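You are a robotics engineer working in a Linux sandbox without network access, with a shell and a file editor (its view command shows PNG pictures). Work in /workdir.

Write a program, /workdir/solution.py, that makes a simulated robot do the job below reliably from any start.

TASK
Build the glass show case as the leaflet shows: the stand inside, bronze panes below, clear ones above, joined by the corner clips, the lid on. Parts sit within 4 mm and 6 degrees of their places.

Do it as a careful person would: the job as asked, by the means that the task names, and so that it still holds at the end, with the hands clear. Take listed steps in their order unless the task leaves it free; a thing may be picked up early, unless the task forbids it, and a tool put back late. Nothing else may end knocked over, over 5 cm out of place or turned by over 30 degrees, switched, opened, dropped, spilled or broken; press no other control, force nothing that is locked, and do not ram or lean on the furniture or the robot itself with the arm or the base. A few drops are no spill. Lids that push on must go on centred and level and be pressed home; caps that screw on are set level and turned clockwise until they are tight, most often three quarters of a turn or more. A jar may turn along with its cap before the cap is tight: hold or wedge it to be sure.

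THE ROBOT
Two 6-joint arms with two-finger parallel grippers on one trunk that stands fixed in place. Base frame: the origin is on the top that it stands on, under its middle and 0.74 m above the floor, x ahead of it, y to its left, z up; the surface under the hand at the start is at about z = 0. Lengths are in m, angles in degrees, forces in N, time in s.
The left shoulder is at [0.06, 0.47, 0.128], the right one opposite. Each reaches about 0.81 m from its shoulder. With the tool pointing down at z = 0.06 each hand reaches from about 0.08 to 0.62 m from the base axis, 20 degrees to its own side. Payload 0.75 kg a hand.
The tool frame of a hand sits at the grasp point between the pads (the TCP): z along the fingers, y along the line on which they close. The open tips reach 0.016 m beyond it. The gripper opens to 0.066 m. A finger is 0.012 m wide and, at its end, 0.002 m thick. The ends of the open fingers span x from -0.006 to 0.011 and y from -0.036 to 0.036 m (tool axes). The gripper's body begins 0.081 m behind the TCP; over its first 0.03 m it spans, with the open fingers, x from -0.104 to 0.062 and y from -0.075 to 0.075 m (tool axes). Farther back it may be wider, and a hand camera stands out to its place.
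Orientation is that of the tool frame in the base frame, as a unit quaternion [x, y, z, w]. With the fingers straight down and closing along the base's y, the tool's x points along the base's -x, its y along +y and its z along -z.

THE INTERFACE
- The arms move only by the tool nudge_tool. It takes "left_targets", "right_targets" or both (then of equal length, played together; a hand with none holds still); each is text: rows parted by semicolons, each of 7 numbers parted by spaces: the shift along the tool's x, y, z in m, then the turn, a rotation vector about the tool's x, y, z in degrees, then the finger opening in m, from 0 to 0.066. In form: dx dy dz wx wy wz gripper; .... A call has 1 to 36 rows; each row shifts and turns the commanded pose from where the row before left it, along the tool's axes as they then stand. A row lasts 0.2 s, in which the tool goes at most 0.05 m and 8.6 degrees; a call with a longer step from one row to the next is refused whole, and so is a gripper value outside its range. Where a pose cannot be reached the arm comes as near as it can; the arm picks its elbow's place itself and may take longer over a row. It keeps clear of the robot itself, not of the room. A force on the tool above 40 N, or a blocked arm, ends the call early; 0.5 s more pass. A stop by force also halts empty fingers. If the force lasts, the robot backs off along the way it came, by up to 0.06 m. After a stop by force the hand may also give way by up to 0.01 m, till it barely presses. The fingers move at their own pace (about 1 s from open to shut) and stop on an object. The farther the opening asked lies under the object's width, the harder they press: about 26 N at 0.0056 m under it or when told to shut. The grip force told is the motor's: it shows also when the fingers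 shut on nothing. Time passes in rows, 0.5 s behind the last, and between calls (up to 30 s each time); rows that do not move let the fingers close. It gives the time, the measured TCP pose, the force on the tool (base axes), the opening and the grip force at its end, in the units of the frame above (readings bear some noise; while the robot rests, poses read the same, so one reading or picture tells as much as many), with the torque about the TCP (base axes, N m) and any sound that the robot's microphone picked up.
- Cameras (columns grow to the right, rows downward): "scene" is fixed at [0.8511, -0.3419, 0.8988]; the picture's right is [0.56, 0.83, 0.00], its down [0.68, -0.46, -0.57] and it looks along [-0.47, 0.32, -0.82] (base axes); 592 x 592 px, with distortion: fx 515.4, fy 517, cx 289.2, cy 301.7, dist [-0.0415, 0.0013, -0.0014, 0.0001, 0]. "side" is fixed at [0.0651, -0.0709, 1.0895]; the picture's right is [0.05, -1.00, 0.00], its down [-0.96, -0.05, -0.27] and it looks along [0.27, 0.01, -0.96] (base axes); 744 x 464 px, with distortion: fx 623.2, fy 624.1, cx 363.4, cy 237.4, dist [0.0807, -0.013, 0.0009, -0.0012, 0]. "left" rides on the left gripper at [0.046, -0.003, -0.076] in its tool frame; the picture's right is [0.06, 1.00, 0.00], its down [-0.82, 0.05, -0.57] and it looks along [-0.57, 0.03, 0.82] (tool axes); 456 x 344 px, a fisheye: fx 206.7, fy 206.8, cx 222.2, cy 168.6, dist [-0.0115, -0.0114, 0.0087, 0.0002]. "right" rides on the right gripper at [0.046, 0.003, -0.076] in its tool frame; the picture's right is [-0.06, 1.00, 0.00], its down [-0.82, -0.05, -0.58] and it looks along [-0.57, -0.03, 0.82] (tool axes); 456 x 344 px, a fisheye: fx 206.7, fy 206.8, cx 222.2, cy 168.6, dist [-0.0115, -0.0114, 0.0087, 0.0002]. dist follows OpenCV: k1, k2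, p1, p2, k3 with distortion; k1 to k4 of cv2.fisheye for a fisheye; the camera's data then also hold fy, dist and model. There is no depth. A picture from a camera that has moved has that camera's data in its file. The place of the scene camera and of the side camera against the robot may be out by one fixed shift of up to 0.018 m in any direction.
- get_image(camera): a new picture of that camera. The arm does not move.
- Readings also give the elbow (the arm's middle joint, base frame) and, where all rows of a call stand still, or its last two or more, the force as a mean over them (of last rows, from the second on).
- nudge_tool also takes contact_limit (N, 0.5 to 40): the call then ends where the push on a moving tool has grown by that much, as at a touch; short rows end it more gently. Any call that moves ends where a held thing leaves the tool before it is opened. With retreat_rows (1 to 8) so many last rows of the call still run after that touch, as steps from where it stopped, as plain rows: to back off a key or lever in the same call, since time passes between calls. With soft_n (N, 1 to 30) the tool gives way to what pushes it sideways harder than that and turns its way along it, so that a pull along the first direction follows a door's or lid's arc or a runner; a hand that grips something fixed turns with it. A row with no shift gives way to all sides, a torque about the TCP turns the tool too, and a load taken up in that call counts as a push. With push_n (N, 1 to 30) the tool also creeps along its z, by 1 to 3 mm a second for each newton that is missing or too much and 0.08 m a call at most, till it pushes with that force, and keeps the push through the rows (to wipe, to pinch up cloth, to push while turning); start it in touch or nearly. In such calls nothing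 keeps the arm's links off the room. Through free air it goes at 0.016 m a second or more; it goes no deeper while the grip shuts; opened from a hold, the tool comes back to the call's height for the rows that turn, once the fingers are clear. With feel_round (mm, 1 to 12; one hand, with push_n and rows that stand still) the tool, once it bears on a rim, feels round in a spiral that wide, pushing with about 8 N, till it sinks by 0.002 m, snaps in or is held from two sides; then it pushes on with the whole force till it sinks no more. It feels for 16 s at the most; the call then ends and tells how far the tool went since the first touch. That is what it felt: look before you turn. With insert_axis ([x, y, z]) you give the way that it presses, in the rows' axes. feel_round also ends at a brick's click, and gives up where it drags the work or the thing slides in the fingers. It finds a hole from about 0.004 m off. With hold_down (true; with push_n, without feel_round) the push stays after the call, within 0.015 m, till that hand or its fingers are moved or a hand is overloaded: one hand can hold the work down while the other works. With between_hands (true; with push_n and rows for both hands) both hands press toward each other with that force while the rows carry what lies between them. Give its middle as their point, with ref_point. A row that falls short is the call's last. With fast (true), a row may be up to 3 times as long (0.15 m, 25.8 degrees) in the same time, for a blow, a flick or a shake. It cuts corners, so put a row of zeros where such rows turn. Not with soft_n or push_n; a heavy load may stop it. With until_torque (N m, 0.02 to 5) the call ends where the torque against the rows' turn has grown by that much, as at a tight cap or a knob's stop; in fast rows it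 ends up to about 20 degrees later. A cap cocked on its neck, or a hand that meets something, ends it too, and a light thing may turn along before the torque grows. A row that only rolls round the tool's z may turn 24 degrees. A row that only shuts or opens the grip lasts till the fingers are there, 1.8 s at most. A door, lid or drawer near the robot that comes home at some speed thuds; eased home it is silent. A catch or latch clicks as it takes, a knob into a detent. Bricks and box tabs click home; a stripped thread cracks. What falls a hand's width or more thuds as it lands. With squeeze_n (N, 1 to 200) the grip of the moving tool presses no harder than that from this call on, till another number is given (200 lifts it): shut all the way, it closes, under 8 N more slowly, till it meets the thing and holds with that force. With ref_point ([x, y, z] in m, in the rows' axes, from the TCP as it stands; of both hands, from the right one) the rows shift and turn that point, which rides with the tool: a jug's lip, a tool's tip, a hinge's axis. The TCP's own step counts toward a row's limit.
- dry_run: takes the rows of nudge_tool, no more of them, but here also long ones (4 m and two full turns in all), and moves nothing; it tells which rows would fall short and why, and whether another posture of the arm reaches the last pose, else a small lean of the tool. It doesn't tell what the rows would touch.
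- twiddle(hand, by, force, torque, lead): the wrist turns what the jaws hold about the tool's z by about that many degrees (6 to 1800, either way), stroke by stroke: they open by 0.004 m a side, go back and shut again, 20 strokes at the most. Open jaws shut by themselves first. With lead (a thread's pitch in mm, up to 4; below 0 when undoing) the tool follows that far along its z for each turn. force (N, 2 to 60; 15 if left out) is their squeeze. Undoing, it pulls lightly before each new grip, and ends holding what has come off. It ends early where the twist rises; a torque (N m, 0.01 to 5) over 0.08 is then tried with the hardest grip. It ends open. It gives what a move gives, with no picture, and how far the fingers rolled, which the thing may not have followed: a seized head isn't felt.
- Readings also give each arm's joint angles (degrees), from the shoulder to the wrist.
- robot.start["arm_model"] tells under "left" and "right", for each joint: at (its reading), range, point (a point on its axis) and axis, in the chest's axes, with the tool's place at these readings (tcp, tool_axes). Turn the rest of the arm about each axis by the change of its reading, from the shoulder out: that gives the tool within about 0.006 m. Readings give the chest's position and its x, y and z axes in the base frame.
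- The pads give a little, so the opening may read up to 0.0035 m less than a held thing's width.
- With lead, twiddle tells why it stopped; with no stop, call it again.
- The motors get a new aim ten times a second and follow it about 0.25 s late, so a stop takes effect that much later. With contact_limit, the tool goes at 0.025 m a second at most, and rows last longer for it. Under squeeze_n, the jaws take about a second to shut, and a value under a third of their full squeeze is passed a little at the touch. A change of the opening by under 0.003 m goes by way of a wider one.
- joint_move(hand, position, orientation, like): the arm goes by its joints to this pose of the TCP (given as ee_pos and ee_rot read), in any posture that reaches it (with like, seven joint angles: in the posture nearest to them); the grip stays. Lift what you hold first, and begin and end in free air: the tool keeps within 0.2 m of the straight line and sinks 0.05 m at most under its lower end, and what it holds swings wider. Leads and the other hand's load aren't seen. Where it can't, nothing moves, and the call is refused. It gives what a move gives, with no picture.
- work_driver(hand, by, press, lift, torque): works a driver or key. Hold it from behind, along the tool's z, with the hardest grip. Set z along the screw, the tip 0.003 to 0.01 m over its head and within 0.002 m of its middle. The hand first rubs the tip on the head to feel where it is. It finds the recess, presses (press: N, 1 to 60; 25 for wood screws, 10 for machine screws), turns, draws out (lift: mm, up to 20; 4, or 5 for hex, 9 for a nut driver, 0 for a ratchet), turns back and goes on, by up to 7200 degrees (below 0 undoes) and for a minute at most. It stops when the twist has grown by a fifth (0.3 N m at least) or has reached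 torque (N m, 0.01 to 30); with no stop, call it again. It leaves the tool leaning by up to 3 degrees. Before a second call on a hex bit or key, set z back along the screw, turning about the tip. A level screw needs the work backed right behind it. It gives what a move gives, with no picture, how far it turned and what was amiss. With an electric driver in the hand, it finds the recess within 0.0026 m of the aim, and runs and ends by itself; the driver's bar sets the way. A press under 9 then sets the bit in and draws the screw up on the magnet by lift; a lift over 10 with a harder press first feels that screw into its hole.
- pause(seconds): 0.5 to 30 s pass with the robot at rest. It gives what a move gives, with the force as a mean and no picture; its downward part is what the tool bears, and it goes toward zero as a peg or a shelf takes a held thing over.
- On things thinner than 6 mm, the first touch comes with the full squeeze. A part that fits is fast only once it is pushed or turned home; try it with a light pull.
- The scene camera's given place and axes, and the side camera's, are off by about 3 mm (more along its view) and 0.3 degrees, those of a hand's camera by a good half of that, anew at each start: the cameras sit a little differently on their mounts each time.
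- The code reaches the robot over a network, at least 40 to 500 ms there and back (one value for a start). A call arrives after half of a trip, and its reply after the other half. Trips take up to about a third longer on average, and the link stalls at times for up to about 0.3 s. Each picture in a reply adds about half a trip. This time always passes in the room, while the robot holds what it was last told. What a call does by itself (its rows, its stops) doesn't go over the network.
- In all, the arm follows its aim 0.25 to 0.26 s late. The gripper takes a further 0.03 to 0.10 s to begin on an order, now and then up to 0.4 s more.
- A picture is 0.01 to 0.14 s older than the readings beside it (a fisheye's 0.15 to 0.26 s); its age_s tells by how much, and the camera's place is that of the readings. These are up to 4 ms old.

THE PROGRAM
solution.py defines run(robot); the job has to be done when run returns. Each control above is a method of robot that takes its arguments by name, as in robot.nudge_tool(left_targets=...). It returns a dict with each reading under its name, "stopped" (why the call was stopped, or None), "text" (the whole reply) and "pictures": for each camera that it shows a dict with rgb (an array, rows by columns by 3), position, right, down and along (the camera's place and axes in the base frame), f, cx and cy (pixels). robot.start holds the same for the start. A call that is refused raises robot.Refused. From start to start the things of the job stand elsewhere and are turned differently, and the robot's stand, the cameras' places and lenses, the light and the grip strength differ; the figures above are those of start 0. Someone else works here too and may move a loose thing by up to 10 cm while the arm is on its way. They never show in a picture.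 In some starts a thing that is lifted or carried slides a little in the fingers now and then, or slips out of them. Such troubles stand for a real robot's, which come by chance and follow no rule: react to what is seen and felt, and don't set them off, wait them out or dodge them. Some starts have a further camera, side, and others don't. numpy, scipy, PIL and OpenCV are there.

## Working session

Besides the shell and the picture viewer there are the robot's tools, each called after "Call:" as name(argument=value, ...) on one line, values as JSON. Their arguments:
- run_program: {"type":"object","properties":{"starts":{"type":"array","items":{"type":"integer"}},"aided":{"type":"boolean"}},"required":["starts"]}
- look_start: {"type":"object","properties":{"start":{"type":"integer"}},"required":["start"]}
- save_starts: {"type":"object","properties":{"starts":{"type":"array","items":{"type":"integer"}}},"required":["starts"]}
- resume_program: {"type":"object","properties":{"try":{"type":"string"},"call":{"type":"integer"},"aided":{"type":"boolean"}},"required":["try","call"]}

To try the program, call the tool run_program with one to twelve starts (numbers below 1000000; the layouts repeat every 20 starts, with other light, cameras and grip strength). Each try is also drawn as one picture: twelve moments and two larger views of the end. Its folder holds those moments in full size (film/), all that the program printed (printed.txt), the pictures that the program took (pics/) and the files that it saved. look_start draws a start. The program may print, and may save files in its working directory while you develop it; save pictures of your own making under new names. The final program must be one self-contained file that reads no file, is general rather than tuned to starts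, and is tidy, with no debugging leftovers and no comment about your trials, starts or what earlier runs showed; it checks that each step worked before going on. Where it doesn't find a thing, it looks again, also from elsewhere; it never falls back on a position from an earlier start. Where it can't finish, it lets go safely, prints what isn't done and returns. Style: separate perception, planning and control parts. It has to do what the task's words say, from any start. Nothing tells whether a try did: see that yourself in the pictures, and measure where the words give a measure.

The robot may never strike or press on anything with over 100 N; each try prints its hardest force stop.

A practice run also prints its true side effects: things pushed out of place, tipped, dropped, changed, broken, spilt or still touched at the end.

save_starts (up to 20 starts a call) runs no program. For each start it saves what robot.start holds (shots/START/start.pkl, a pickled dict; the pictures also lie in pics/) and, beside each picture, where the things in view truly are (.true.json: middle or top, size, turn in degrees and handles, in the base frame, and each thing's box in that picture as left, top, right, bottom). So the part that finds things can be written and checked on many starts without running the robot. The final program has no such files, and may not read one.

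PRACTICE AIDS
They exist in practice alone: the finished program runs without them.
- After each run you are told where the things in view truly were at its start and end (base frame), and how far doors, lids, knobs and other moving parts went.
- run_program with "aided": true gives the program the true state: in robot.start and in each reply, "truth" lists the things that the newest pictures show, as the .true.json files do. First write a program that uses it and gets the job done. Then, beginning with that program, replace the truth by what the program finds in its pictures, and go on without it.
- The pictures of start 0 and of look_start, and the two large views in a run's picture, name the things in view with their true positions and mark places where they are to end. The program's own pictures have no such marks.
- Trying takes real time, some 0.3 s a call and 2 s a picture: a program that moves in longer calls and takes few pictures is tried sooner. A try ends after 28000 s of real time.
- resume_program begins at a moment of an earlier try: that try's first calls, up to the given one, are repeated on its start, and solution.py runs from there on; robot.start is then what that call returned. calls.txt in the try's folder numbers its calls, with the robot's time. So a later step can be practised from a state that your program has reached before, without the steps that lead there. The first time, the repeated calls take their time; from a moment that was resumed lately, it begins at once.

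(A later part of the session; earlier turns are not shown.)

```bash
cd /workdir; cat src/55_search.py; cat src/70_control.py
```

```text
def ground_under(points):
    """The height of the board or the table under each point."""
    low, high = BENCH.RIM.min(0)[:2], BENCH.RIM.max(0)[:2]
    return BOARD_TOP * ((points[..., :2] > low) & (points[..., :2] < high)).all(-1)


def settled(shape, pose):
    """A pose that stands on z = 0, raised and tilted until it rests on the board, the table or both."""
    points = shape.body.at(pose).points
    feet = points[points[:, 2] < MM]
    feet = (feet + np.linspace(0, 1, 25)[:, None, None, None] * (feet[:, None] - feet)).reshape(-1, 3)
    heights, middle = ground_under(feet), feet.mean(0) * (1, 1, 0)
    if np.ptp(heights) == 0:
        return raised(pose, heights[0])
    rows = np.c_[(feet - middle)[:, :2], np.ones(len(feet))]
    along_x, along_y, height = linprog((0, 0, 1), -rows, -heights, bounds=[(-0.4, 0.4)] * 2 + [(0, None)]).x
    return raised(about(middle, motion(np.array([0, 0, 0, along_y, -along_x, 0]))), height) @ pose


class Clues:
    """What the colours in one picture tell about loose parts, where nothing known is in the way."""

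    PALETTE = np.array([GREY, TAN, GREEN, BROWN, BRASS], np.float32)
    IN_SHADE = np.array([(0.2, 0.05), (0.08, 0.01), (0, 0), (0, 0), (0, 0)], np.float32)
    STRIDE = 2

    def __init__(self, view, known):
        self.view, self.eye = view, view.pose[:3, 3]
        found, light = tints(view.smooth), view.smooth.mean(-1) + 10
        self.lightness = light / np.percentile(np.r_[light[np.linalg.norm(found - TAN, axis=-1) < 0.15], 160], 70)
        shade = np.clip(-np.log(self.lightness), -0.2, 1.1)[..., None, None]
        self.distances = np.linalg.norm(found[..., None, :] - self.PALETTE - shade * self.IN_SHADE, axis=-1)
        pixels = np.stack(np.meshgrid(*(np.arange(0.5, size, self.STRIDE) for size in view.size)), -1)
        rays = view.rays(pixels)
        self.floor = self.eye - rays * self.eye[2] / np.minimum(rays[..., 2:], -1e-3)
        self.open = (np.abs(self.floor[..., :2]) < BENCH.TABLE).all(-1) & view.inside(pixels)
        glaring = (view.smooth[::self.STRIDE, ::self.STRIDE, 1] + 10) / view.gains[1] > 255
        self.open &= ~(glaring & (ground_under(self.floor + rays * BOARD_TOP / np.minimum(rays[..., 2:], -1e-3)) > 0))
        if view.blockers is not None:
            self.cover(view.blockers.at(view.pose))
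        self.cover(known)

    def cover(self, body):
        self.open[self.open] = ~body.hides(self.eye, self.floor[self.open], 2 * MM)

    def evidence(self, shape):
        """For each pixel, from -1 to 1, whether it has the shape's colours; and whether it counts at all."""
        own = np.isin(self.PALETTE[:, 0], np.float32(shape.tints)[:, 0])
        margin = self.distances[..., ~own].min(-1) - self.distances[..., own].min(-1)
        counts = cv2.resize(self.open.astype(np.float32), tuple(self.view.size))
        return np.dstack([np.clip(np.minimum(margin, self.lightness - shape.darkest) / 0.1, -1, 1) * counts, counts])

    def on_level(self, evidence, points):
        pixels = self.view.project(points)
        return self.view.colours(pixels, evidence) * self.view.inside(pixels)[..., None]

    def shadow(self, body, centre, cell, half):
        """The body's outline as the camera sees it, on a square grid that lies level about a centre."""
        rays = body.points - self.eye
        points = self.eye + rays * (centre[2] - self.eye[2]) / np.minimum(rays[:, 2:], -1e-3)
        cells = np.rint(16 * np.clip((points - centre)[:, :2] / cell + half, -999, 999)).astype(np.int32)
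        image = np.zeros((2 * half + 1,) * 2, np.float32)
        for piece in np.split(cells, body.first_points[1:]):
            cv2.fillConvexPoly(image, cv2.convexHull(piece), 1, shift=4)
        return 0.5 * (image + cv2.erode(image, np.ones((3, 3))))


def level_grid(centre, cell, half_x, half_y):
    x, y = np.meshgrid(np.arange(-half_x, half_x + 1), np.arange(-half_y, half_y + 1))
    return centre + cell * np.stack([x, y, 0 * x], -1)


class Search:
    """Looks for loose parts of one shape in some pictures: first by colour, then by outline, then by edges."""

    HALF, RANGE = 45, 16
    CONVINCING = 0.42

    def __init__(self, sight, clues, shape):
        self.sight, self.shape, self.clues = sight, shape, clues
        self.evidence = [each.evidence(shape) for each in clues]
        self.cell = np.ptp(shape.body.points, axis=0).max() / 30

    def spots(self, count):
        """The places where most of the shape's colour is seen."""
        cell, foot = 4 * MM, self.shape.body.points[self.shape.body.at(self.shape.rests[0]).points[:, 2] < MM]
        points = level_grid(np.zeros(3), cell, *(BENCH.TABLE / cell).astype(int))
        points[..., 2] = ground_under(points) + 16 * MM
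        votes = sum(each.on_level(evidence, points) for each, evidence in zip(self.clues, self.evidence))
        votes = cv2.GaussianBlur(votes, (0, 0), 0.22 * np.ptp(foot[:, 0]) / cell)
        share = votes[..., 0] / (votes[..., 1] + 0.6)
        peaks = (share == cv2.dilate(share, np.ones((7, 7)))) & (share > -0.2) & (votes[..., 0] + votes[..., 1] > 0.5)
        return points[peaks][np.argsort(-share[peaks])[:count]]

    def patches(self, centre, half):
        grid = level_grid(centre, self.cell, half, half)
        return [each.on_level(evidence, grid) for each, evidence in zip(self.clues, self.evidence)]

    def outlines(self, pose, centre):
        solid = self.shape.solid.at(pose)
        return [each.shadow(solid, centre, self.cell, self.HALF) for each in self.clues]

    def overlap(self, pose):
        """The sum of the evidence within the shape's outlines, and the area of these outlines that counts."""
        centre = self.shape.body.at(pose).points.mean(0)
        pairs = zip(self.patches(centre, self.HALF), self.outlines(pose, centre))
        return sum((patch * outline[..., None]).sum((0, 1)) for patch, outline in pairs) / 30 ** 2

    def poses(self, spot):
        """Poses near a spot whose outlines cover most of the colour, the best first."""
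        patches = [np.ascontiguousarray(patch[..., 0]) for patch in self.patches(spot, self.HALF + self.RANGE)]
        levels = np.unique(ground_under(spot + 20 * self.cell * NORMALS))
        found = []
        for level, (rest, turns) in itertools.product(levels, zip(self.shape.rests, self.shape.turns)):
            scores, poses = [], []
            for yaw in np.arange(0, turns, 10) * DEG:
                flat = shift(*spot[:2], 0) @ turn(EZ, yaw) @ rest
                outlines = self.outlines(raised(flat, level), spot)
                total = sum(cv2.matchTemplate(patch, outline, cv2.TM_CCORR) for patch, outline in zip(patches, outlines))
                _, score, _, cells = cv2.minMaxLoc(total)
                scores.append(score)
                poses.append(shift(*(np.array(cells) - self.RANGE) * self.cell, 0) @ flat)
            for index in np.flatnonzero(scores == maximum_filter1d(scores, 5, mode="wrap")):
                steps = 3 * MM * np.r_[[np.zeros(3)], NORMALS][:1 if len(levels) == 1 else 5]
                found += [settled(self.shape, shift(*step) @ poses[index]) for step in steps]
        ranked = sorted(found, key=lambda pose: -self.overlap(pose)[0])[:30]
        return [pose for index, pose in enumerate(ranked)
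                if all(self.shape.apart(pose, other) > 6.5 * MM for other in ranked[:index])][:6]

    def judge(self, pose, area=None):
        """The merit of a pose, mostly from the share of its edges that are seen, and the pose fitted to these edges."""
        part, points = Part(self.shape, pose), self.shape.body.at(pose).points
        views = [each.view for each in self.clues if each.view.sees(points).any()] or [self.clues[0].view]
        found = self.sight.measure(views, {part: (pose, part.lying_spread(2.5))}, 14)[part]
        evidence, own_area = self.overlap(found.pose)
        points = self.shape.body.at(found.pose).points
        floating = points[:, 2].min() > ground_under(points).max() + 6 * MM
        colour = max(-0.5, evidence / (area or own_area + 0.05))
        return found.support * found.count / (found.count + 15) + 0.13 * colour - 0.2 * floating, found.pose

    def best(self):
        """The likeliest part that is not yet known, or None. A pose that led nowhere more than once counts less."""
        for spot in self.spots(5):
            poses = self.poses(spot)
            evidence, area = self.overlap(poses[0])
            if evidence > 0.15 * area + 0.1:
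                merits, poses = zip(*(self.judge(pose, area) for pose in poses))
                merits = np.array(merits) - [0.07 * len(self.sight.world.forgotten_at(self.shape, pose)[1:]) for pose in poses]
                if merits.max() > self.CONVINCING:
                    return Part(self.shape, poses[merits.argmax()])
        return None


def standing_part(sight, views, shape):
    """A missing part that the pictures show in a place where it can be by now, or in a rack; or None."""
    world = sight.world
    places = world.open_places(shape) if BUILD_ORDER.index(shape) <= BUILD_ORDER.index(world.next_shape()) else []
    parts = [Part(shape, pose) for pose in places] + [Part(shape, pose, True) for pose in world.free_slots() if not shape.rests]
    spreads = [np.diag(2 * (shape.in_rack if part.racked else shape.slack)) for part in parts]
    findings = [(sight.measure(views, {part: (part.pose, spread)}, 14)[part], part) for part, spread in zip(parts, spreads)]
    for found, part in sorted(findings, key=lambda pair: -pair[0].support)[:1]:
        if found.support > 0.42 and found.count > 30:
            part.place, part.pose = None if part.racked else part.pose, found.pose
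            return part
    return None


def find_missing(sight, views):
    """Adds to the world those of the missing parts that the pictures show."""
    world = sight.world
    clues = [Clues(view, world.known()) for view in views]
    for shape in (LID, STAND, CLIP, BRONZE, CLEAR):
        while views and world.lacks(shape):
            part = (Search(sight, clues, shape).best() if shape.rests else None) or standing_part(sight, views, shape)
            if part is None:
                break
            world.add(part)
            for each in clues:
                each.cover(part.solid())
    if not world.lacking():
        world.unexplored = []


def confirm(sight, view, part):
    """The pose of a part that is about to be picked up, from a picture taken just above it; None if it is not there."""
    if part.shape.rests and part.level() < BOARD_TOP + 5 * MM:
        merit, pose = Search(sight, [Clues(view, sight.world.known([part]))], part.shape).judge(part.pose)
        return pose if merit > Search.CONVINCING or part.found_again else None
    found = sight.measure([view], {part: (part.pose, np.diag(part.shape.in_rack if part.racked else part.shape.slack))}, 14)[part]
    return found.pose if found.support > 0.35 else part.pose


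def measure_in_hand(sight, views, hand, others):
    """Fits a held part, and others with it. The part may have slid or turned between the pads, even by a lot."""
    part, tool = hand.part, views[0].pose @ inverse(hand.model.seat())
    hand.grasp(part, hand.grip, part.pose)

    def fit(pose, reach):
        return sight.measure(views, {part: (pose, hand.spread_of_part()), **others}, reach)

    def scan(slid, turned):
        pose = tool @ shift(*tool[2, :3] * (-1, 0, -1) * slid * MM) @ about(PAD, turn(EY, turned * DEG)) @ hand.hold
        return sight.measure(views, {part: (pose, hand.spread_of_part(part.shape.sliding))}, 30)[part]

    def clarity(found):
        """The hand's own camera sees a pane edge on, and cannot tell whether it has slid."""
        support, count = found.in_last_view if isinstance(part.shape, Pane) else (found.support, found.count)
        return support * count / (count + 4)

    def gain(slip):
        """A slip has to show the more plainly the larger it is, above all if it is not the way that things fall."""
        step = offset(tool @ shift(*PAD), slip.pose @ inverse(findings[part].pose) @ tool @ shift(*PAD))
        size = np.linalg.norm(step / mm_deg(3, 3, 6, 8, 8, 8))
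        return clarity(slip) - clarity(findings[part]) - 0.04 + 0.15 * np.expm1(-size ** 2)

    holds = [hand.hold] + [inverse(hand.grip.tool)] * int(hand.off_centre() > 4 * MM)
    findings = max((fit(tool @ hold, 16) for hold in holds), key=lambda each: clarity(each[part]))
    slips = [scan(4, 0)]
    if max(clarity(findings[part]), clarity(slips[0])) < part.shape.usual_support:
        slips += [scan(slid, turned) for slid in (0, part.shape.longest_slide) for turned in (-36, -18, 0, 18, 36)]
    slip = max(slips, key=gain)
    return fit(slip.pose, 9) if gain(slip) > 0 else findings


def dangles(sight, view, hand):
    """Whether a held pane, which the hand's camera sees edge on, has slid right down to the fingertips."""
    part, pose = hand.part, view.pose @ inverse(hand.model.seat()) @ hand.hold
    held, slid = (sight.measure([view], {part: (raised(pose, -drop), 0.6 * hand.spread_of_part())})[part] for drop in (0, 20 * MM))
    return slid.support > held.support + 0.16


# ======================================================================================
# Control
# ======================================================================================

class Lag:
    """How far an arm's joints stay off their aims; it is learnt on the way.

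    For each joint the terms are: a constant, sag under weight, friction, and friction that grows with weight.
    """

    USUAL = np.radians([(0, 0, 0.15, 0), (-0.17, -0.2, 0.42, 0.13), (0, -0.13, 0.1, 0.08),
                        (0, -0.7, 0.11, 0), (0, -0.6, 0.13, 0), (0, -0.5, 0.13, 0)])
    SPREAD = np.radians([(0.03, 0, 0.05, 0), (0.15, 0.1, 0.2, 0.08), (0.15, 0.06, 0.15, 0.06),
                         (0.04, 0.3, 0.04, 0), (0.04, 0.3, 0.04, 0), (0.04, 0, 0.04, 0)])
    NOISE = np.radians([0.12, 0.16, 0.22, 0.2, 0.25, 0.2])

    def __init__(self, arm):
        self.arm, self.terms, self.covariance = arm, self.USUAL, self.SPREAD[..., None] ** 2 * np.eye(4)

    def factors(self, joints, heading):
        weight = self.arm.weight(joints)
        return np.stack(np.broadcast_arrays(1, weight, heading, heading * np.abs(weight)), 1)

    def aim_for(self, joints, heading=0):
        """What the motors must be told for the joints to stop at these angles when they come with this heading."""
        return joints + (self.factors(joints, heading) * self.terms).sum(1)

    def learn(self, aim, joints, heading, moved):
        factors = self.factors(joints, heading) * moved[:, None]
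        leverage = np.einsum("jab,jb->ja", self.covariance, factors)
        gain = leverage / ((leverage * factors).sum(1) + self.NOISE ** 2)[:, None]
        self.terms = self.terms + gain * np.clip(aim - self.aim_for(joints, heading), -1.2 * DEG, 1.2 * DEG)[:, None]
        self.covariance = self.covariance - gain[..., None] * leverage[:, None] + (0.12 * self.SPREAD[..., None]) ** 2 * np.eye(4)


class Hand:
    """One arm with its gripper: sends it along joint paths, making up for sag and friction."""

    WAIST, SHOULDER, ELBOW, ROLL = np.eye(6)[[0, 1, 2, 5]]

    def __init__(self, robot, side, base, hands):
        self.robot, self.side, self.hands = robot, side, hands
        self.arm = Arm(side, robot.start)
        self.model = Calibration(self.arm, base)
        self.part = self.hold = self.grip = None
        self.read(robot.start)
        self.aim, self.opening = self.joints, WIDE_OPEN
        self.heading, self.lag = np.zeros(6), Lag(self.arm)
        self.lens = View(robot.start["pictures"][side])
        self.lens.blockers = self.in_own_sight(WIDE_OPEN)

    def read(self, reply):
        self.joints, self.width = self.arm.read(reply), reply[self.side + "_width"]
        self.carry()

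    def carry(self):
        if self.part is not None and self.part.holder is self:
            self.part.pose = self.tool() @ self.hold

    def tool(self):
        return self.model.tool(self.joints)

    def outline(self, joints=None):
        links = self.model.links(self.joints if joints is None else joints)
        return union([outline(links, self.width), TURRET.at(links[0])])

    def in_own_sight(self, width):
        """The parts of the hand that its camera sees, in the camera's frame."""
        return union([fingers(round(width / MM)), RAIL]).at(inverse(self.model.seat()))

    def grasp(self, part, grip, pose):
        """Notes that a part, at about this pose, is in the hand; the pads let it only slide and turn between them."""
        pad, actual = grip.tool @ shift(*PAD), inverse(pose) @ self.tool() @ shift(*PAD)
        if part.shape.round_grip:
            pad = turn(EZ, np.arctan2(actual[1, 1], actual[0, 1]) - np.arctan2(pad[1, 1], pad[0, 1])) @ pad
        slip = motion_of(inverse(pad) @ actual) * (1, 0, 1, 0, 1, 0)
        self.part, self.grip, self.hold = part, grip, inverse(pad @ motion(slip) @ shift(*-PAD))
        part.holder, part.racked = self, False
        self.carry()

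    def right_way_up(self, goal):
        """Describes the held part by that twin of it whose z points up at a goal; gives the goal for this twin."""
        twin = max(self.part.shape.twins, key=lambda each: round((goal @ each)[2, 2], 1))
        self.hold, self.grip = self.hold @ twin, self.grip._replace(tool=inverse(twin) @ self.grip.tool)
        self.carry()
        return goal @ twin

    def feels(self, grip):
        """Whether the opening is that of fingers shut on a part with this grip."""
        return max(MM, grip.width - 4.5 * MM) < self.width < grip.width + 2.5 * MM

    def has_lost_part(self):
        return self.part is not None and self.part.holder is self and self.width < MM

    def off_centre(self):
        """How far the pads hold the part from the planned point."""
        return np.linalg.norm(apply(inverse(self.hold), PAD) - apply(self.grip.tool, PAD))

    def close_on(self, part, grip, error=np.eye(4)):
        """Shuts the fingers on a part; error is how this hand's reckoning differs from that of the part's pose."""
        opening, pose = self.opening, error @ part.pose
        self.set_opening(0, 2)
        if not self.feels(grip):
            self.set_opening(opening)
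            raise Trouble(f"the fingers missed the {part.shape.name}")
        self.grasp(part, grip, pose)

    def release(self, play):
        if self.part is not None and self.part.holder is self:
            self.part.holder = None
        self.part = None
        self.set_opening(max(self.opening, self.width + 2 * MM + play))

    def spread_of_part(self, slid=0):
        """The spread of the held part's pose; slid is how much more it may have slid and turned between the pads."""
        return spread_about(self.part.pose, self.tool() @ shift(*PAD), self.part.shape.in_hand + slid)

    def present_grip(self):
        return Grip(inverse(self.hold), self.grip.width)

    def take_reply(self, reply):
        for hand in self.hands:
            hand.read(reply)

    def synchronise(self):
        """Sets the commanded pose, which the rows build on, to a known one where the hand stands."""
        aim = self.lag.aim_for(self.joints)
        pose = self.arm.tool(aim)
        like = np.insert(np.degrees(aim * self.arm.signs), 2, 0)
        try:
            self.take_reply(self.robot.joint_move(hand=self.side, position=pose[:3, 3].tolist(), like=like.tolist(),
                                                  orientation=Rotation.from_matrix(pose[:3, :3]).as_quat().tolist()))
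        except self.robot.Refused:
            aim = self.joints
        self.aim, self.heading = aim, np.zeros(6)

    def send(self, aims):
        """Plays one row for each aim."""
        for first in range(0, len(aims), 36):
            poses = [self.arm.tool(aim) for aim in [self.aim] + aims[first:first + 36]]
            steps = [motion_of(inverse(one) @ other) / np.repeat([1, DEG], 3) for one, other in zip(poses, poses[1:])]
            rows = "; ".join(" ".join(f"{value:.7f}" for value in [*step, self.opening]) for step in steps)
            try:
                reply = self.robot.nudge_tool(**{self.side + "_targets": rows})
            except self.robot.Refused as refusal:
                self.synchronise()
                raise Trouble(f"the {self.side} arm refused a move: {refusal}") from refusal
            self.aim = aims[first:first + 36][-1]
            self.take_reply(reply)
            if reply["stopped"] or "out of reach" in reply["text"]:
                for hand in self.hands if reply["stopped"] else [self]:
                    hand.synchronise()
                raise Trouble(f"the {self.side} arm: {reply['stopped'] or 'out of reach'}")
            for hand in self.hands:
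                if hand.has_lost_part():
                    raise Trouble(f"the {hand.part.shape.name} slipped out of the {hand.side} hand")

    def play(self, path, free):
        """Goes through postures, one for each row; in free air it learns how far the joints fall short."""
        aims, run = [], np.zeros(6)
        for before, joints in zip([self.joints] + path, path):
            step = joints - before
            run = step + run * (run * step >= 0)
            self.heading = np.clip(self.heading + step / (0.06 * DEG), -1, 1)
            aims += [self.lag.aim_for(each, self.heading) for each in ((joints,) if aims else (before, joints))]
        self.send(aims + aims[-1:])
        if free:
            self.lag.learn(self.aim, self.joints, self.heading, np.abs(run) > 0.5 * DEG)

    def follow(self, waypoints):
        """Goes through joint waypoints in free air, easing in and out at each."""
        path = [self.joints]
        for waypoint in waypoints:
            path += self.leg(path[-1], waypoint)
        self.play(path[1:], True)

    def leg(self, start, end):
        """Rows between two postures that keep well within what a row may move."""
        count = 1
        while True:
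            shares = np.linspace(0, 1, count + 1)
            shares = shares - 0.6 * np.sin(2 * np.pi * shares) / (2 * np.pi) * min(1, 6 / count)
            path = [start + share * (end - start) for share in shares]
            poses = [self.arm.tool(joints) for joints in path]
            steps = np.array([offset(one, other) for one, other in zip(poses, poses[1:])])
            excess = (np.linalg.norm(steps.reshape(-1, 2, 3), axis=2) / (0.036, 7.5 * DEG)).max()
            if excess <= 1:
                return path[1:]
            count = max(count + 1, int(count * excess))

    def glide(self, tools, pace=4 * MM, free=False):
        """Goes in straight lines through tool poses."""
        path = []
        for before, tool in zip([self.tool()] + tools, tools):
            step = offset(before, tool)
            count = int(max(np.linalg.norm(step[:3]), 0.1 * np.linalg.norm(step[3:])) / pace) + 1
            path += [self.model.solve(nudged(before, step * share / count)) for share in range(1, count + 1)]
        if any(joints is None for joints in path):
            raise Trouble(f"the {self.side} arm cannot reach that far")
        self.play(path, free)

    def reach(self, tools, tolerance, pace=6 * MM):
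        """Glides through tool poses in free air, and once or twice more to the last while the pads are not there."""
        self.glide(tools, pace, True)
        if np.linalg.norm(self.misses(tools[-1], PAD)) > tolerance + 9 * MM:
            raise Trouble(f"something is in the way of the {self.side} hand")
        for _ in range(2):
            if np.linalg.norm(self.misses(tools[-1], PAD)) > tolerance:
                self.glide(tools[-1:], pace, True)

    def lower(self, tool):
        """Sinks to a tool pose stage by stage, but no farther once something bears the hand up."""
        for height in np.array([22, 15, 10, 5, 0]) * MM:
            before = self.tool()[2, 3]
            self.glide([raised(tool, height)], 3 * MM)
            if self.tool()[2, 3] > max(tool[2, 3] + height + 5 * MM, before - 4 * MM):
                return

    def misses(self, tool, points, joints=None):
        """How far points of the tool frame are from where they would be at a tool pose."""
        return apply(tool, points) - apply(self.model.tool(self.joints if joints is None else joints), points)

    def nearest(self, tool, points):
        """The joints that bring points of the tool frame nearest to their goals while the elbow stays as it is."""
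        joints, moving = self.joints.copy(), self.ELBOW == 0
        weights = 1 / (np.array([0.15, 0.15, 0.6]) * MM * np.sqrt(len(points)))
        for _ in range(3):
            jacobian = np.kron(np.eye(2), self.model.base()[:3, :3]) @ self.arm.jacobian(joints)[:, moving]
            rows = weights[:, None] * swing(points @ tool[:3, :3].T) @ jacobian
            wanted = np.r_[(self.misses(tool, points, joints) * weights).ravel(), offset(self.model.tool(joints), tool)[3:] / DEG]
            joints[moving] += np.linalg.lstsq(np.r_[rows.reshape(-1, 5), jacobian[3:] / DEG], wanted, rcond=None)[0]
        return joints

    def astray(self, tool, points):
        """How far sideways of their goals a stroke of the shoulder alone would take the points."""
        goal = self.nearest(tool, points)
        stroked = self.joints + self.SHOULDER * (goal - self.joints)
        return np.linalg.norm(self.misses(self.model.tool(goal), points, stroked)[:, :2], axis=1).max()

    def line_up(self, tool, points, tolerance):
        """Sets the wrist and waist so that a stroke of the shoulder alone takes the points to their goals.

        Shoulder and elbow have much friction and rest meanwhile. The wrist takes no small steps, so it gets a jolt.
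        """
        trim, light = np.zeros(6), 1 - self.SHOULDER - self.ELBOW
        for attempt in range(4):
            if self.astray(tool, points) < tolerance * (1 + 0.2 * attempt):
                return
            step = light * (self.nearest(tool, points) - self.joints)
            self.heading = self.ROLL + self.WAIST * np.clip(self.heading + step / (0.03 * DEG), -1, 1)
            goal = self.joints + step
            aim = self.lag.aim_for(goal, self.heading * (1 - 0.5 * self.WAIST)) + trim
            self.send(self.leg(self.aim, aim - 5 * DEG * self.ROLL) + [aim] * 3)
            trim = 0.5 * trim + 0.4 * light * np.clip(goal - self.joints, -0.4 * DEG, 0.4 * DEG)

    def stroke(self, height, point):
        """Lowers a point of the tool frame to a height with the shoulder alone."""
        now, lower = (apply(self.model.tool(self.joints + step * self.SHOULDER), point)[2] for step in (0, DEG))
        angle = (height - now) / (lower - now) * DEG
        taken_up = self.aim + self.SHOULDER * (self.lag.aim_for(self.joints, 1) - self.aim)
        self.send([taken_up + share * angle * self.SHOULDER for share in (0, 0.3, 0.6, 0.85, 1, 1)])
        self.heading = np.where(self.SHOULDER, 1, self.heading)

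    def set_opening(self, opening, rows=1):
        self.opening = float(np.clip(opening, 0, WIDE_OPEN))
        self.send([self.aim] * rows)
```

```bash
cd /workdir; cat src/40_shapes.py; cat dev/x_depth.py; cat dev/lib.py
```

```text
# ======================================================================================
# The things: their shapes (in mm), their edges as cameras see them, and how they are held and fitted
# ======================================================================================

QUARTERS = [turn(EZ, k * np.pi / 2) for k in range(4)]
NORMALS = np.array([quarter[:3, 0] for quarter in QUARTERS])
BOARD_TOP, PLINTH_TOP, WALL_LINE = 15 * MM, 43 * MM, 61 * MM

Grip = collections.namedtuple("Grip", "tool width")
Entry = collections.namedtuple("Entry", "touch dip path")


def square(reach, height, length=None):
    """The four sides of a square about the z axis, in the order of NORMALS."""
    length = reach if length is None else length
    return np.array([apply(quarter, [(reach, -length, height), (reach, length, height)]) for quarter in QUARTERS]) * MM


def grips_at(point, closing, approach, tilts, width):
    """Grips on one point, leaning about the closing line, with the camera on either side."""
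    ways = [(rot(closing, tilt * DEG) @ approach, side * closing) for tilt in tilts for side in (1, -1)]
    return [Grip(frame(np.c_[np.cross(y, z), y, z], np.array(point) * MM) @ shift(*-PAD), width * MM) for z, y in ways]


def turned_grips(grips, turns):
    return [Grip(pose @ grip.tool, grip.width) for pose in turns for grip in grips]


def resting(body, pose):
    """The pose lowered until the body stands on z = 0, centred over the origin."""
    points = apply(pose, body.points)
    return shift(*-(points.max(0) + points.min(0))[:2] / 2, -points[:, 2].min()) @ pose


class Bench:
    """What stays put: the table and what is around it, the board with the plinth and the racks, and the leaflet."""

    BOARD = ((-135, 195), (-420, 420), (0, 15))
    plinth = box((-82, 82), (-82, 82), (15, 43))
    racks = union([box((-12, 149), (132 * side, 218 * side), (15, 31)) for side in (1, -1)])
    leaflet = hull([(x, y, z) for x, z in ((200, 0), (345, 270), (410, 270), (410, 0)) for y in (-570, -95)])
    table = box((-900, 900), (-1200, 1200), (-50, 0))
    walls = union([box((-900, 900), (-800, -608), (0, 1200)), box((420, 600), (-800, 900), (0, 1200)),
                   box((100, 600), (660, 900), (0, 1200))])
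    fittings = union([box((-97, 97), (-97, 97), (15, 25)), plinth, racks, leaflet])
    hiders = union([box(*BOARD), plinth, racks, leaflet])
    body = union([table, block(*BOARD), fittings, walls])
    TABLE = np.array([0.385, 0.595])
    RIM = np.array([(195, -420, 15), (195, 420, 15), (-135, 420, 15), (-135, -420, 15)]) * MM

    def marks(self, eye):
        rim = np.stack([self.RIM, np.roll(self.RIM, -1, 0)], 1)
        toward = NORMALS @ eye.point
        far = toward < (self.RIM * NORMALS).sum(1)
        marks = eye.lines(rim[far], NORMALS[far], cue(TAN, 0.4, -0.8))
        far, near = toward < 0.082, toward > 0.09
        marks += eye.lines(square(82, 43)[far], NORMALS[far], BRIGHTER)
        marks += eye.lines(square(82, 43)[near], NORMALS[near], ANY, 0.2)
        marks += eye.lines(square(82, 25, 56)[near], NORMALS[near], BRIGHTER, 0.2)
        marks += eye.lines(square(54.7, 43), NORMALS, cue(GREEN, 1), 0.3)
        marks += eye.lines(square(64.6, 43, 55), NORMALS, BRIGHTER, 0.3)
        return marks + eye.circle(15.2 * MM, PLINTH_TOP, ANY, 0.5)


class Fingers:
    """The two edges of each finger that the hand's own camera sees against the background."""

    EDGES = np.array([[(-3.36, 0.46, 10.9), (-24.25, 6.26, -46.6)], [(8.36, 2.83, 14.4), (14.2, 15.1, -14.3)]]) * MM
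    OUTWARD = np.array([(-1, -1, 0), (0, 1, 1)])

    def __init__(self, width):
        self.edges = self.EDGES + EY * width / 2

    def marks(self, eye):
        mirror = np.array([1, -1, 1])
        return eye.lines([self.edges, self.edges * mirror], np.r_[self.OUTWARD, self.OUTWARD * mirror], BRIGHTER)


class Lathed:
    """A round brass piece, from the radii and heights of its profile."""

    CUE = cue(BRASS, 0.8, -0.2, 0.4)

    def __init__(self, profile):
        self.profile = np.array(profile, float)
        self.body = self.solid(32)

    def solid(self, count):
        rings = [ring(radius, height, count) for radius, height in self.profile]
        return union([hull(np.r_[low, high]) for low, high in zip(rings, rings[1:])])

    def marks(self, eye):
        bearing, distance = np.arctan2(eye.point[1], eye.point[0]), np.hypot(*eye.point[:2]) / MM
        sides = [[rot(EZ, bearing + side * np.arccos(min(1, low[0] / distance))) @ (low[0], 0, end[1]) for end in (low, high)]
                 for low, high in zip(self.profile, self.profile[1:]) if low[0] == high[0] for side in (1, -1)]
        marks = eye.lines(np.array(sides) * MM, contrast=self.CUE)
        for radius, height in self.profile * MM:
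            marks += eye.circle(radius, height, self.CUE)
        return eye.outline(marks, self.body)


class Shape:
    """A kind of part.

    places: its poses in the finished case. twins: the turns that leave it as it is. rests: how it can lie about,
    the way it is built in first. keys: the points that enter first, depth: how far they enter, and binds: how firmly
    it holds a neighbour along its axes. slack: how far it may be off its place once it is built in. play: how much
    wider than the part the fingers open, and off_centre: how far from the planned point they may hold it.
    """

    opaque = True
    round_grip = False
    twins = [np.eye(4)]
    rests = tints = ()
    depth = 14 * MM
    binds = np.ones(3)
    play, leeway, off_centre = 20 * MM, 1.8 * MM, 7 * MM
    usual_support, swell = 0.38, 0
    in_hand = mm_deg(2, 0.6, 2, 1.5, 3, 1)
    sliding, longest_slide = mm_deg(2, 0, 2, 0, 3, 0), 8

    def apart(self, pose, other):
        """By how much two poses differ, at the point where they differ most."""
        points = self.body.points
        return min(np.linalg.norm(apply(pose @ twin, points) - apply(other, points), axis=1).max() for twin in self.twins)

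    def makeshift(self, grip):
        """Whether a grip only serves to set the part down elsewhere or another way up."""
        return grip.width != self.grips[0].width

    def drawback(self, grip):
        return float(self.makeshift(grip))

    def entry(self, attempt):
        """Relative to its place: the pose in which it comes to the opening, how far it dips, and its way on."""
        return Entry(shift(0, 0, self.depth), 7 * MM, [])


class Stand(Shape):
    """Its origin is the middle of its foot's underside."""

    name = "stand"
    round_grip = True
    lathed = Lathed([(15, 0), (15, 20), (8, 26), (8, 50), (22, 56), (22, 68)])
    body = union([cylinder(15, 0, 24), cylinder(8, 24, 50, 6), cylinder(22.3, 52, 68)])
    solid = lathed.body
    twins = [turn(EZ, k * 15 * DEG) for k in range(24)]
    places = [shift(0, 0, 27 * MM)]
    depth = 16 * MM
    rests = [np.eye(4), resting(solid, turn(EY, 82.9 * DEG)), resting(solid, turn(EY, np.pi))]
    turns = (10, 360, 10)
    tints, darkest = [BRASS], 0
    grips = turned_grips(grips_at((0, 0, 60), EY, -EZ, (0, 15, 30, 45, 60, 82), 44)
                         + grips_at((0, 0, 57), EY, -EZ, (128, 140), 44) + grips_at((0, 0, 38), EY, -EZ, (64, 83), 16), twins)
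    keys = ring(12, 0, 4) * MM
    slack = mm_deg(0.3, 0.3, 0.3, 0.7, 0.7, 0.01)

    def marks(self, eye):
        return self.lathed.marks(eye) + eye.circle(15 * MM, 20 * MM, ANY, 0.7) + eye.circle(22 * MM, 68 * MM, ANY, 0.4)

    def entry(self, attempt):
        """It dips in with one side of its foot and wobbles, so that the hole's rim centres it."""
        def leaning(bearing, back, sunk):
            heading = turn(EZ, (100 * attempt + bearing) * DEG)
            return heading @ shift(-back * MM, 0, self.depth - sunk * MM) @ turn(EY, 6 * DEG) @ inverse(heading)

        wobble = [leaning(bearing, 0, 3) for bearing in range(0, 241, 60)]
        return Entry(leaning(0, 1, -1.6), 3 * MM, wobble + [shift(0, 0, self.depth - 7.5 * MM)])


class Pane(Shape):
    """Its origin is the middle of its lower edge, its y its normal."""

    opaque = False
    body = solid = box((-54.5, 54.5), (-2.25, 2.25), (0, 109))
    edges = apply(shift(0, 0, 54.5 * MM) @ turn(EX, np.pi / 2), np.r_[square(54.5, 2.25), square(54.5, -2.25)])
    twins = QUARTERS[::2]
    grips = turned_grips(grips_at((0, 0, 77), EY, -EZ, (0, 12, 24), 5) + grips_at((22, 0, 77), EY, -EZ, (20, 30, 42), 5)
                         + grips_at((0, 0, 92), EY, -EZ, (0, 15, 30), 5) + grips_at((5, 0, 95), EY, -EZ, (42,), 5)
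                         + grips_at((22, 0, 94), EY, -EZ, (30, 42, 52), 5) + grips_at((36, 0, 93), EY, -EZ, (52, 61, 70), 5), twins)
    keys = np.array([(-54.5, 0, 0), (54.5, 0, 0)]) * MM
    binds = np.array([0.3, 1, 1])
    in_hand = mm_deg(2, 0.4, 2, 0.45, 3, 0.5)
    in_rack = mm_deg(1.2, 0.7, 0.3, 1.4, 0.15, 0.4)
    sliding, longest_slide = mm_deg(5, 0, 5, 0, 2, 0), 18
    usual_support, swell = 0.55, 0.8
    play = 12 * MM

    def __init__(self, name, rim_contrast, quarters, level, depth, slack):
        self.name, self.rim_contrast, self.depth, self.slack = name, rim_contrast, depth * MM, slack
        self.places = [QUARTERS[k] @ shift(0, WALL_LINE, level * MM) for k in quarters]

    def marks(self, eye):
        return eye.outline(eye.lines(self.edges, contrast=self.rim_contrast, weights=0.5), self.body)

    def drawback(self, grip):
        """Held near its upper edge, it leaves the fingers after a short slide."""
        return 1.5 * (apply(grip.tool, PAD)[2] > 85 * MM)

    def entry(self, attempt):
        """It goes in with one corner first, slides up to the end of the gap, and then comes level."""
        side, across = (-1) ** attempt, (0, 0, 1.5, -1.5)[attempt % 4] * MM

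        def slanted(angle, beyond, sunk):
            corner = shift(side * beyond * MM, across, self.depth - sunk * MM)
            return corner @ about(side * self.keys[1], turn(EY, side * angle * DEG))

        return Entry(slanted(4, -3, 0), 5 * MM, [slanted(4, 2.5, 5), slanted(0, 1.5, 8)])


class Clip(Shape):
    """Its origin is the middle of its post; its slotted arms run along x and y."""

    name = "clip"
    CUE = cue(WHITE, 1, -0.2, 0.25)
    SWAP = frame(np.array([[0.0, 1, 0], [1, 0, 0], [0, 0, -1]]))
    WALL = [(5.7, 15.5), (4.7, 15.5), (2.8, 11), (2.8, -11), (4.7, -15.5), (5.7, -15.5)]
    arm = union([hull([(x, side * y, z) for x in (5, 23.6) for y, z in wall]) for wall in [WALL] for side in (1, -1)]
                + [box((5, 23.6), (-3, 3), (-1.5, 1.5))])
    solid = union([box((-5.7, 5.7), (-5.7, 5.7), (-15.5, 15.5)), arm, arm.at(SWAP)])
    body = union([box((-5.7, 23.6), (-5.7, 5.7), (-15.5, 15.5)), box((-5.7, 5.7), (-5.7, 23.6), (-15.5, 15.5))])
    twins = [np.eye(4), SWAP]
    places = [quarter @ shift(-WALL_LINE, -WALL_LINE, 138 * MM) for quarter in QUARTERS]
    rests = [resting(body, np.eye(4)), resting(body, turn(EX, np.pi / 2)), resting(body, turn(EX, -np.pi / 2)),
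             resting(body, turn(EX, np.pi / 2) @ turn(EZ, -135 * DEG))]
    turns = (360, 360, 360, 360)
    tints, darkest = [GREY], 0.27
    grips = turned_grips(grips_at((17.5, 0, 5), EY, -EZ, (0, 15, 30, 45, 60), 11.4)
                         + grips_at((17.5, 0, -5), EY, EZ, (0, -15, -30, -45, -60), 11.4)
                         + grips_at((17.5, 0, 0), EY, -EX, (0,), 11.4)
                         + grips_at((9, 0, 4), EX, -EZ, (36, 45, 54, 63), 29.3)
                         + grips_at((9, 0, -4), EX, EZ, (-36, -45, -54, -63), 29.3)
                         + grips_at((7.4, 7.4, 7), unit(EX - EY), -EZ, (38, 45, 54, 63), 41.4)
                         + grips_at((-1.8, -1.8, 0), EZ, unit(EX + EY), (0, 22, 45), 31), twins)
    keys = np.array([(16, 0, -15.5), (0, 16, -15.5)]) * MM
    slack = mm_deg(1.5, 1.5, 0.4, 1, 1, 1)
    play, off_centre = 16 * MM, 4.5 * MM

    def __init__(self):
        walls = np.array([[(y * side, z) for y, z in self.WALL] for side in (1, -1)])
        ends = np.concatenate([np.full((2, 6, 1), 23.6), walls], 2)
        lines = [np.stack([ends, np.roll(ends, 1, 1)], 2), np.stack([ends, ends - (17.9, 0, 0)], 2),
                 [[(x, -5.7, z), (x, 5.7, z)] for x, z in corners((-5.7, 5.7), (-15.5, 15.5))],
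                 [[(23.6, -2.8, z), (23.6, 2.8, z)] for z in (-1.5, 1.5)]]
        lines = np.concatenate([np.reshape(group, (-1, 2, 3)) for group in lines]) * MM
        upright = np.array([[(x, x, -15.5), (x, x, 15.5)] for x in (-5.7, 5.7)]) * MM
        self.edges = np.r_[lines, apply(self.SWAP, lines), upright]

    def marks(self, eye):
        return eye.outline(eye.lines(self.edges, contrast=self.CUE), self.solid, creases=0.6)

    def entry(self, attempt):
        """It starts a little outside its place, so that the post clears the panes' ends; later attempts scan around that."""
        outside = np.array([(1, 1), (1.9, 0.3), (1, 1), (0.3, 1.9), (2.1, 2.1), (-0.2, -0.2)])[attempt % 6] * MM
        return Entry(shift(*-outside, self.depth), 7.5 * MM, [])


class Lid(Shape):
    """Its origin is the middle of its skirt's lower edge."""

    name = "lid"
    round_grip = True
    knob = Lathed([(12, 28), (12, 42.5)])
    plate = union([box((-76, 76), (-76, 76), (8.3, 18)), box((-70.5, 70.5), (-70.5, 70.5), (0, 8.3))])
    body = solid = union([plate, cylinder(12, 18, 43)])
    twins = QUARTERS
    places = [shift(0, 0, 240 * MM)]
    rests = [np.eye(4)]
    turns = (90,)
    tints, darkest = [BROWN, BRASS], 0
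    grips = turned_grips(grips_at((0, 0, 34), EY, -EZ, (0, 15, 30, 45), 24), Stand.twins)
    keys = np.array([apply(quarter, (61, 0, 0)) for quarter in QUARTERS]) * MM
    depth = 8 * MM
    slack = mm_deg(2, 2, 0.5, 0.5, 0.5, 1)

    def marks(self, eye):
        edges = eye.lines(np.r_[square(76, 18), square(76, 8.3), square(70.5, 0)], contrast=cue(BROWN, 0.6, 0.5))
        return eye.outline(edges, self.plate) + self.knob.marks(eye)

    def entry(self, attempt):
        """It dips a little, and comes level on the rest of its way."""
        return Entry(shift(0, 0, self.depth), 5 * MM, [np.eye(4)])


BENCH, STAND, CLIP, LID = Bench(), Stand(), Clip(), Lid()
BRONZE = Pane("bronze pane", cue(AMBER, 1, 0.4, 0.2), (2, 0, 3, 1), 27.3, 15.7, mm_deg(0.5, 0.35, 0.2, 0.3, 0.1, 0.2))
CLEAR = Pane("clear pane", cue(AQUA, 1, 0.15, 0.2), (0, 2, 3, 1), 139, 14.5, mm_deg(1.2, 1.5, 0.4, 1.8, 0.3, 0.7))
BUILD_ORDER = (STAND, BRONZE, CLIP, CLEAR, LID)
RACK_SLOTS = [(shape, shift((5 + 42 * index) * MM, side * 175 * MM, BOARD_TOP) @ turn(EZ, np.pi / 2))
              for shape, side in ((BRONZE, 1), (CLEAR, -1)) for index in range(4)]


def _build(self):
    self.explore()
    rng = np.random.default_rng(int(abs(ROBOT.start['left_ee_pos'][0]) * 1e4))
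    for index, wanted in ((0, ((0, 77), 12)), (2, ((22, 77), 30)), (3, ((0, 77), 0)), (5, ((22, 77), 42)), (4, ((0, 77), 24)), (6, ((0, 77), 0))):
        part = self.world.parts[index]
        hand = self.hands[index // 4]
        P = Planner(self.world, self.hands, part)
        holds = [g for c, h, g in P.holds() if h is hand and abs(abs(apply(g.tool, PAD)[0]) / MM - wanted[0][0]) < 1 and abs(apply(g.tool, PAD)[2] / MM - 77) < 1
                 and abs(np.degrees(np.arccos(-g.tool[2, 2])) - wanted[1]) < 1]
        if not holds: continue
        grip = holds[rng.integers(len(holds))]
        hand.opening = opening_for(part.shape, grip)
        rise = headroom(part.top(), part.pose @ grip.tool, hand.opening)
        self.make_way(hand, [raised(part.pose @ grip.tool, height) for height in (0, 0.06)])
        self.go(hand, [posture(hand, raised(part.pose @ grip.tool, rise))])
        pose = confirm(self.sight, self.sight.look(hand), part); part.pose = pose; tool = pose @ grip.tool
        self.world.untouched.discard(part)
        for s in (28, 19, 10, 0):
            hand.reach([raised(tool, s * MM)], 2 * MM)
            hand.close_on(part, grip)
            view = self.sight.look(hand)
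            snap('depth', self.sight, view, hand, pose); say('DEPTH', s, r1(hand.hold[:3, 3] / MM))
            hand.release(0); part.pose = pose; part.racked = True
        hand.reach([raised(tool, rise)], 6 * MM, 7 * MM)
Builder.build = _build
import os; os.environ["OMP_NUM_THREADS"]="1"; os.environ["OPENBLAS_NUM_THREADS"]="1"
import glob,pickle,time,sys
for f in sorted(glob.glob('/workdir/src/*.py')): exec(compile(open(f).read(),f,'exec'))
exec(open('/workdir/dev/hooks.py').read())
def save(name,imgs,cols=2):
    h=max(i.shape[0] for i in imgs);w=max(i.shape[1] for i in imgs);rows=(len(imgs)+cols-1)//cols
    W=np.zeros((rows*h,cols*w,3),np.uint8)
    for k,i in enumerate(imgs): W[k//cols*h:k//cols*h+i.shape[0],k%cols*w:k%cols*w+i.shape[1]]=i
    cv2.imwrite(name,W[...,::-1])
def show(view,fit=None,scale=2,gamma=.7,crop=None,pts=None):
    img=cv2.resize((255*(view.rgb.clip(0,255)/255)**gamma).astype(np.uint8),None,fx=scale,fy=scale,interpolation=cv2.INTER_CUBIC)
    def dot(u,col):
        u=(u+.5)*scale-.5
        if np.abs(u).max()<5000: cv2.circle(img,(int(u[0]*16),int(u[1]*16)),14 if scale>1.5 else 9,col,-1,cv2.LINE_AA,4)
    if fit is not None:
        k=0
        for p in fit.probes:
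            n=len(p.points)
            if p.view is view:
                mv=(fit.offsets-fit.misses)[k:k+n,0]; hit=(fit.strengths*np.exp(-.5*(fit.misses/.9)**2))[k:k+n].max(1,initial=0)
                for u,h in zip(p.pixels+mv[:,None]*p.normals,hit): dot(u,(0,80,255) if h>.4 else (255,0,0))
            k+=n
    if pts is not None:
        for u in view.project(pts): dot(u,(255,0,255))
    if crop is not None:
        x0,y0,x1,y1=[int(c*scale) for c in crop]; img=img[max(y0,0):y1,max(x0,0):x1]
    return img
def tool_of(r,h): return frame(Rotation.from_quat(r[h+'_ee_rot']).as_matrix(),r[h+'_ee_pos'])

def load(run):
    run=rundir(run)
    L=pickle.load(open(run+'/log.pkl','rb'))
    for n,k,r,t in L:
        for p in (r.get('pictures') or {}).values(): p['rgb']=cv2.imdecode(p['rgb'],-1)
    return L
def rectify(v,T,us,vs,step,grid,gamma=.5):
    a,b=np.meshgrid(np.arange(*us,step),np.arange(*vs,step));u=v.project(apply(T,np.stack([a,b,a*0],-1)*MM))
    im=(255*(v.colours(u,v.rgb).clip(0,255)/255)**gamma*v.inside(u,0)[...,None]).astype(np.uint8)
    for g in range(-2000,2000,grid):
        if us[0]<=g<us[1]: c=int((g-us[0])/step);im[::4,c]=(255,0,0);cv2.putText(im,str(g),(c+1,10),0,.35,(255,0,0))
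        if vs[0]<=g<vs[1]: c=int((g-vs[0])/step);im[c,::4]=(255,0,0);cv2.putText(im,str(g),(0,c-1),0,.35,(255,0,0))
    return im

import json
def rundir(run):
    if isinstance(run,str) and ':' in run: return '/workdir/runs/%03d_start%s'%(int(run.split(':')[0]),run.split(':')[1])
    return sorted(glob.glob('/workdir/runs/%03d_*'%run))[0] if not isinstance(run,str) else run
def snaps(run): return pickle.load(open(rundir(run)+'/snaps.pkl','rb'))
class Replay:
    def __init__(s,L,i=0): s.L,s.i,s.start=L,i,L[0][2]
    def get_image(s,camera):
        s.i+=1;assert s.L[s.i][0]=='get_image',s.L[s.i][0];return s.L[s.i][2]
def refill(v,L):
    c=L[v.index][1]['camera'];w=View(L[v.index][2]['pictures'][c],v.gains if hasattr(v,'gains') else white_balance(start_of(3)['pictures'][c]));v.rgb,v.smooth=w.rgb,w.smooth;return v
FITS=[]
wrap(Fit,'__init__',None,lambda s,*a:(FITS.append(s),FITS.__delitem__(slice(0,-20))))
def start_of(n): return pickle.load(open(f'/workdir/shots/{n}/start.pkl','rb'))
def truth_of(n): return [t for f in glob.glob(f'/workdir/shots/{n}/pics/*.true.json') for t in json.load(open(f))['things']]
```

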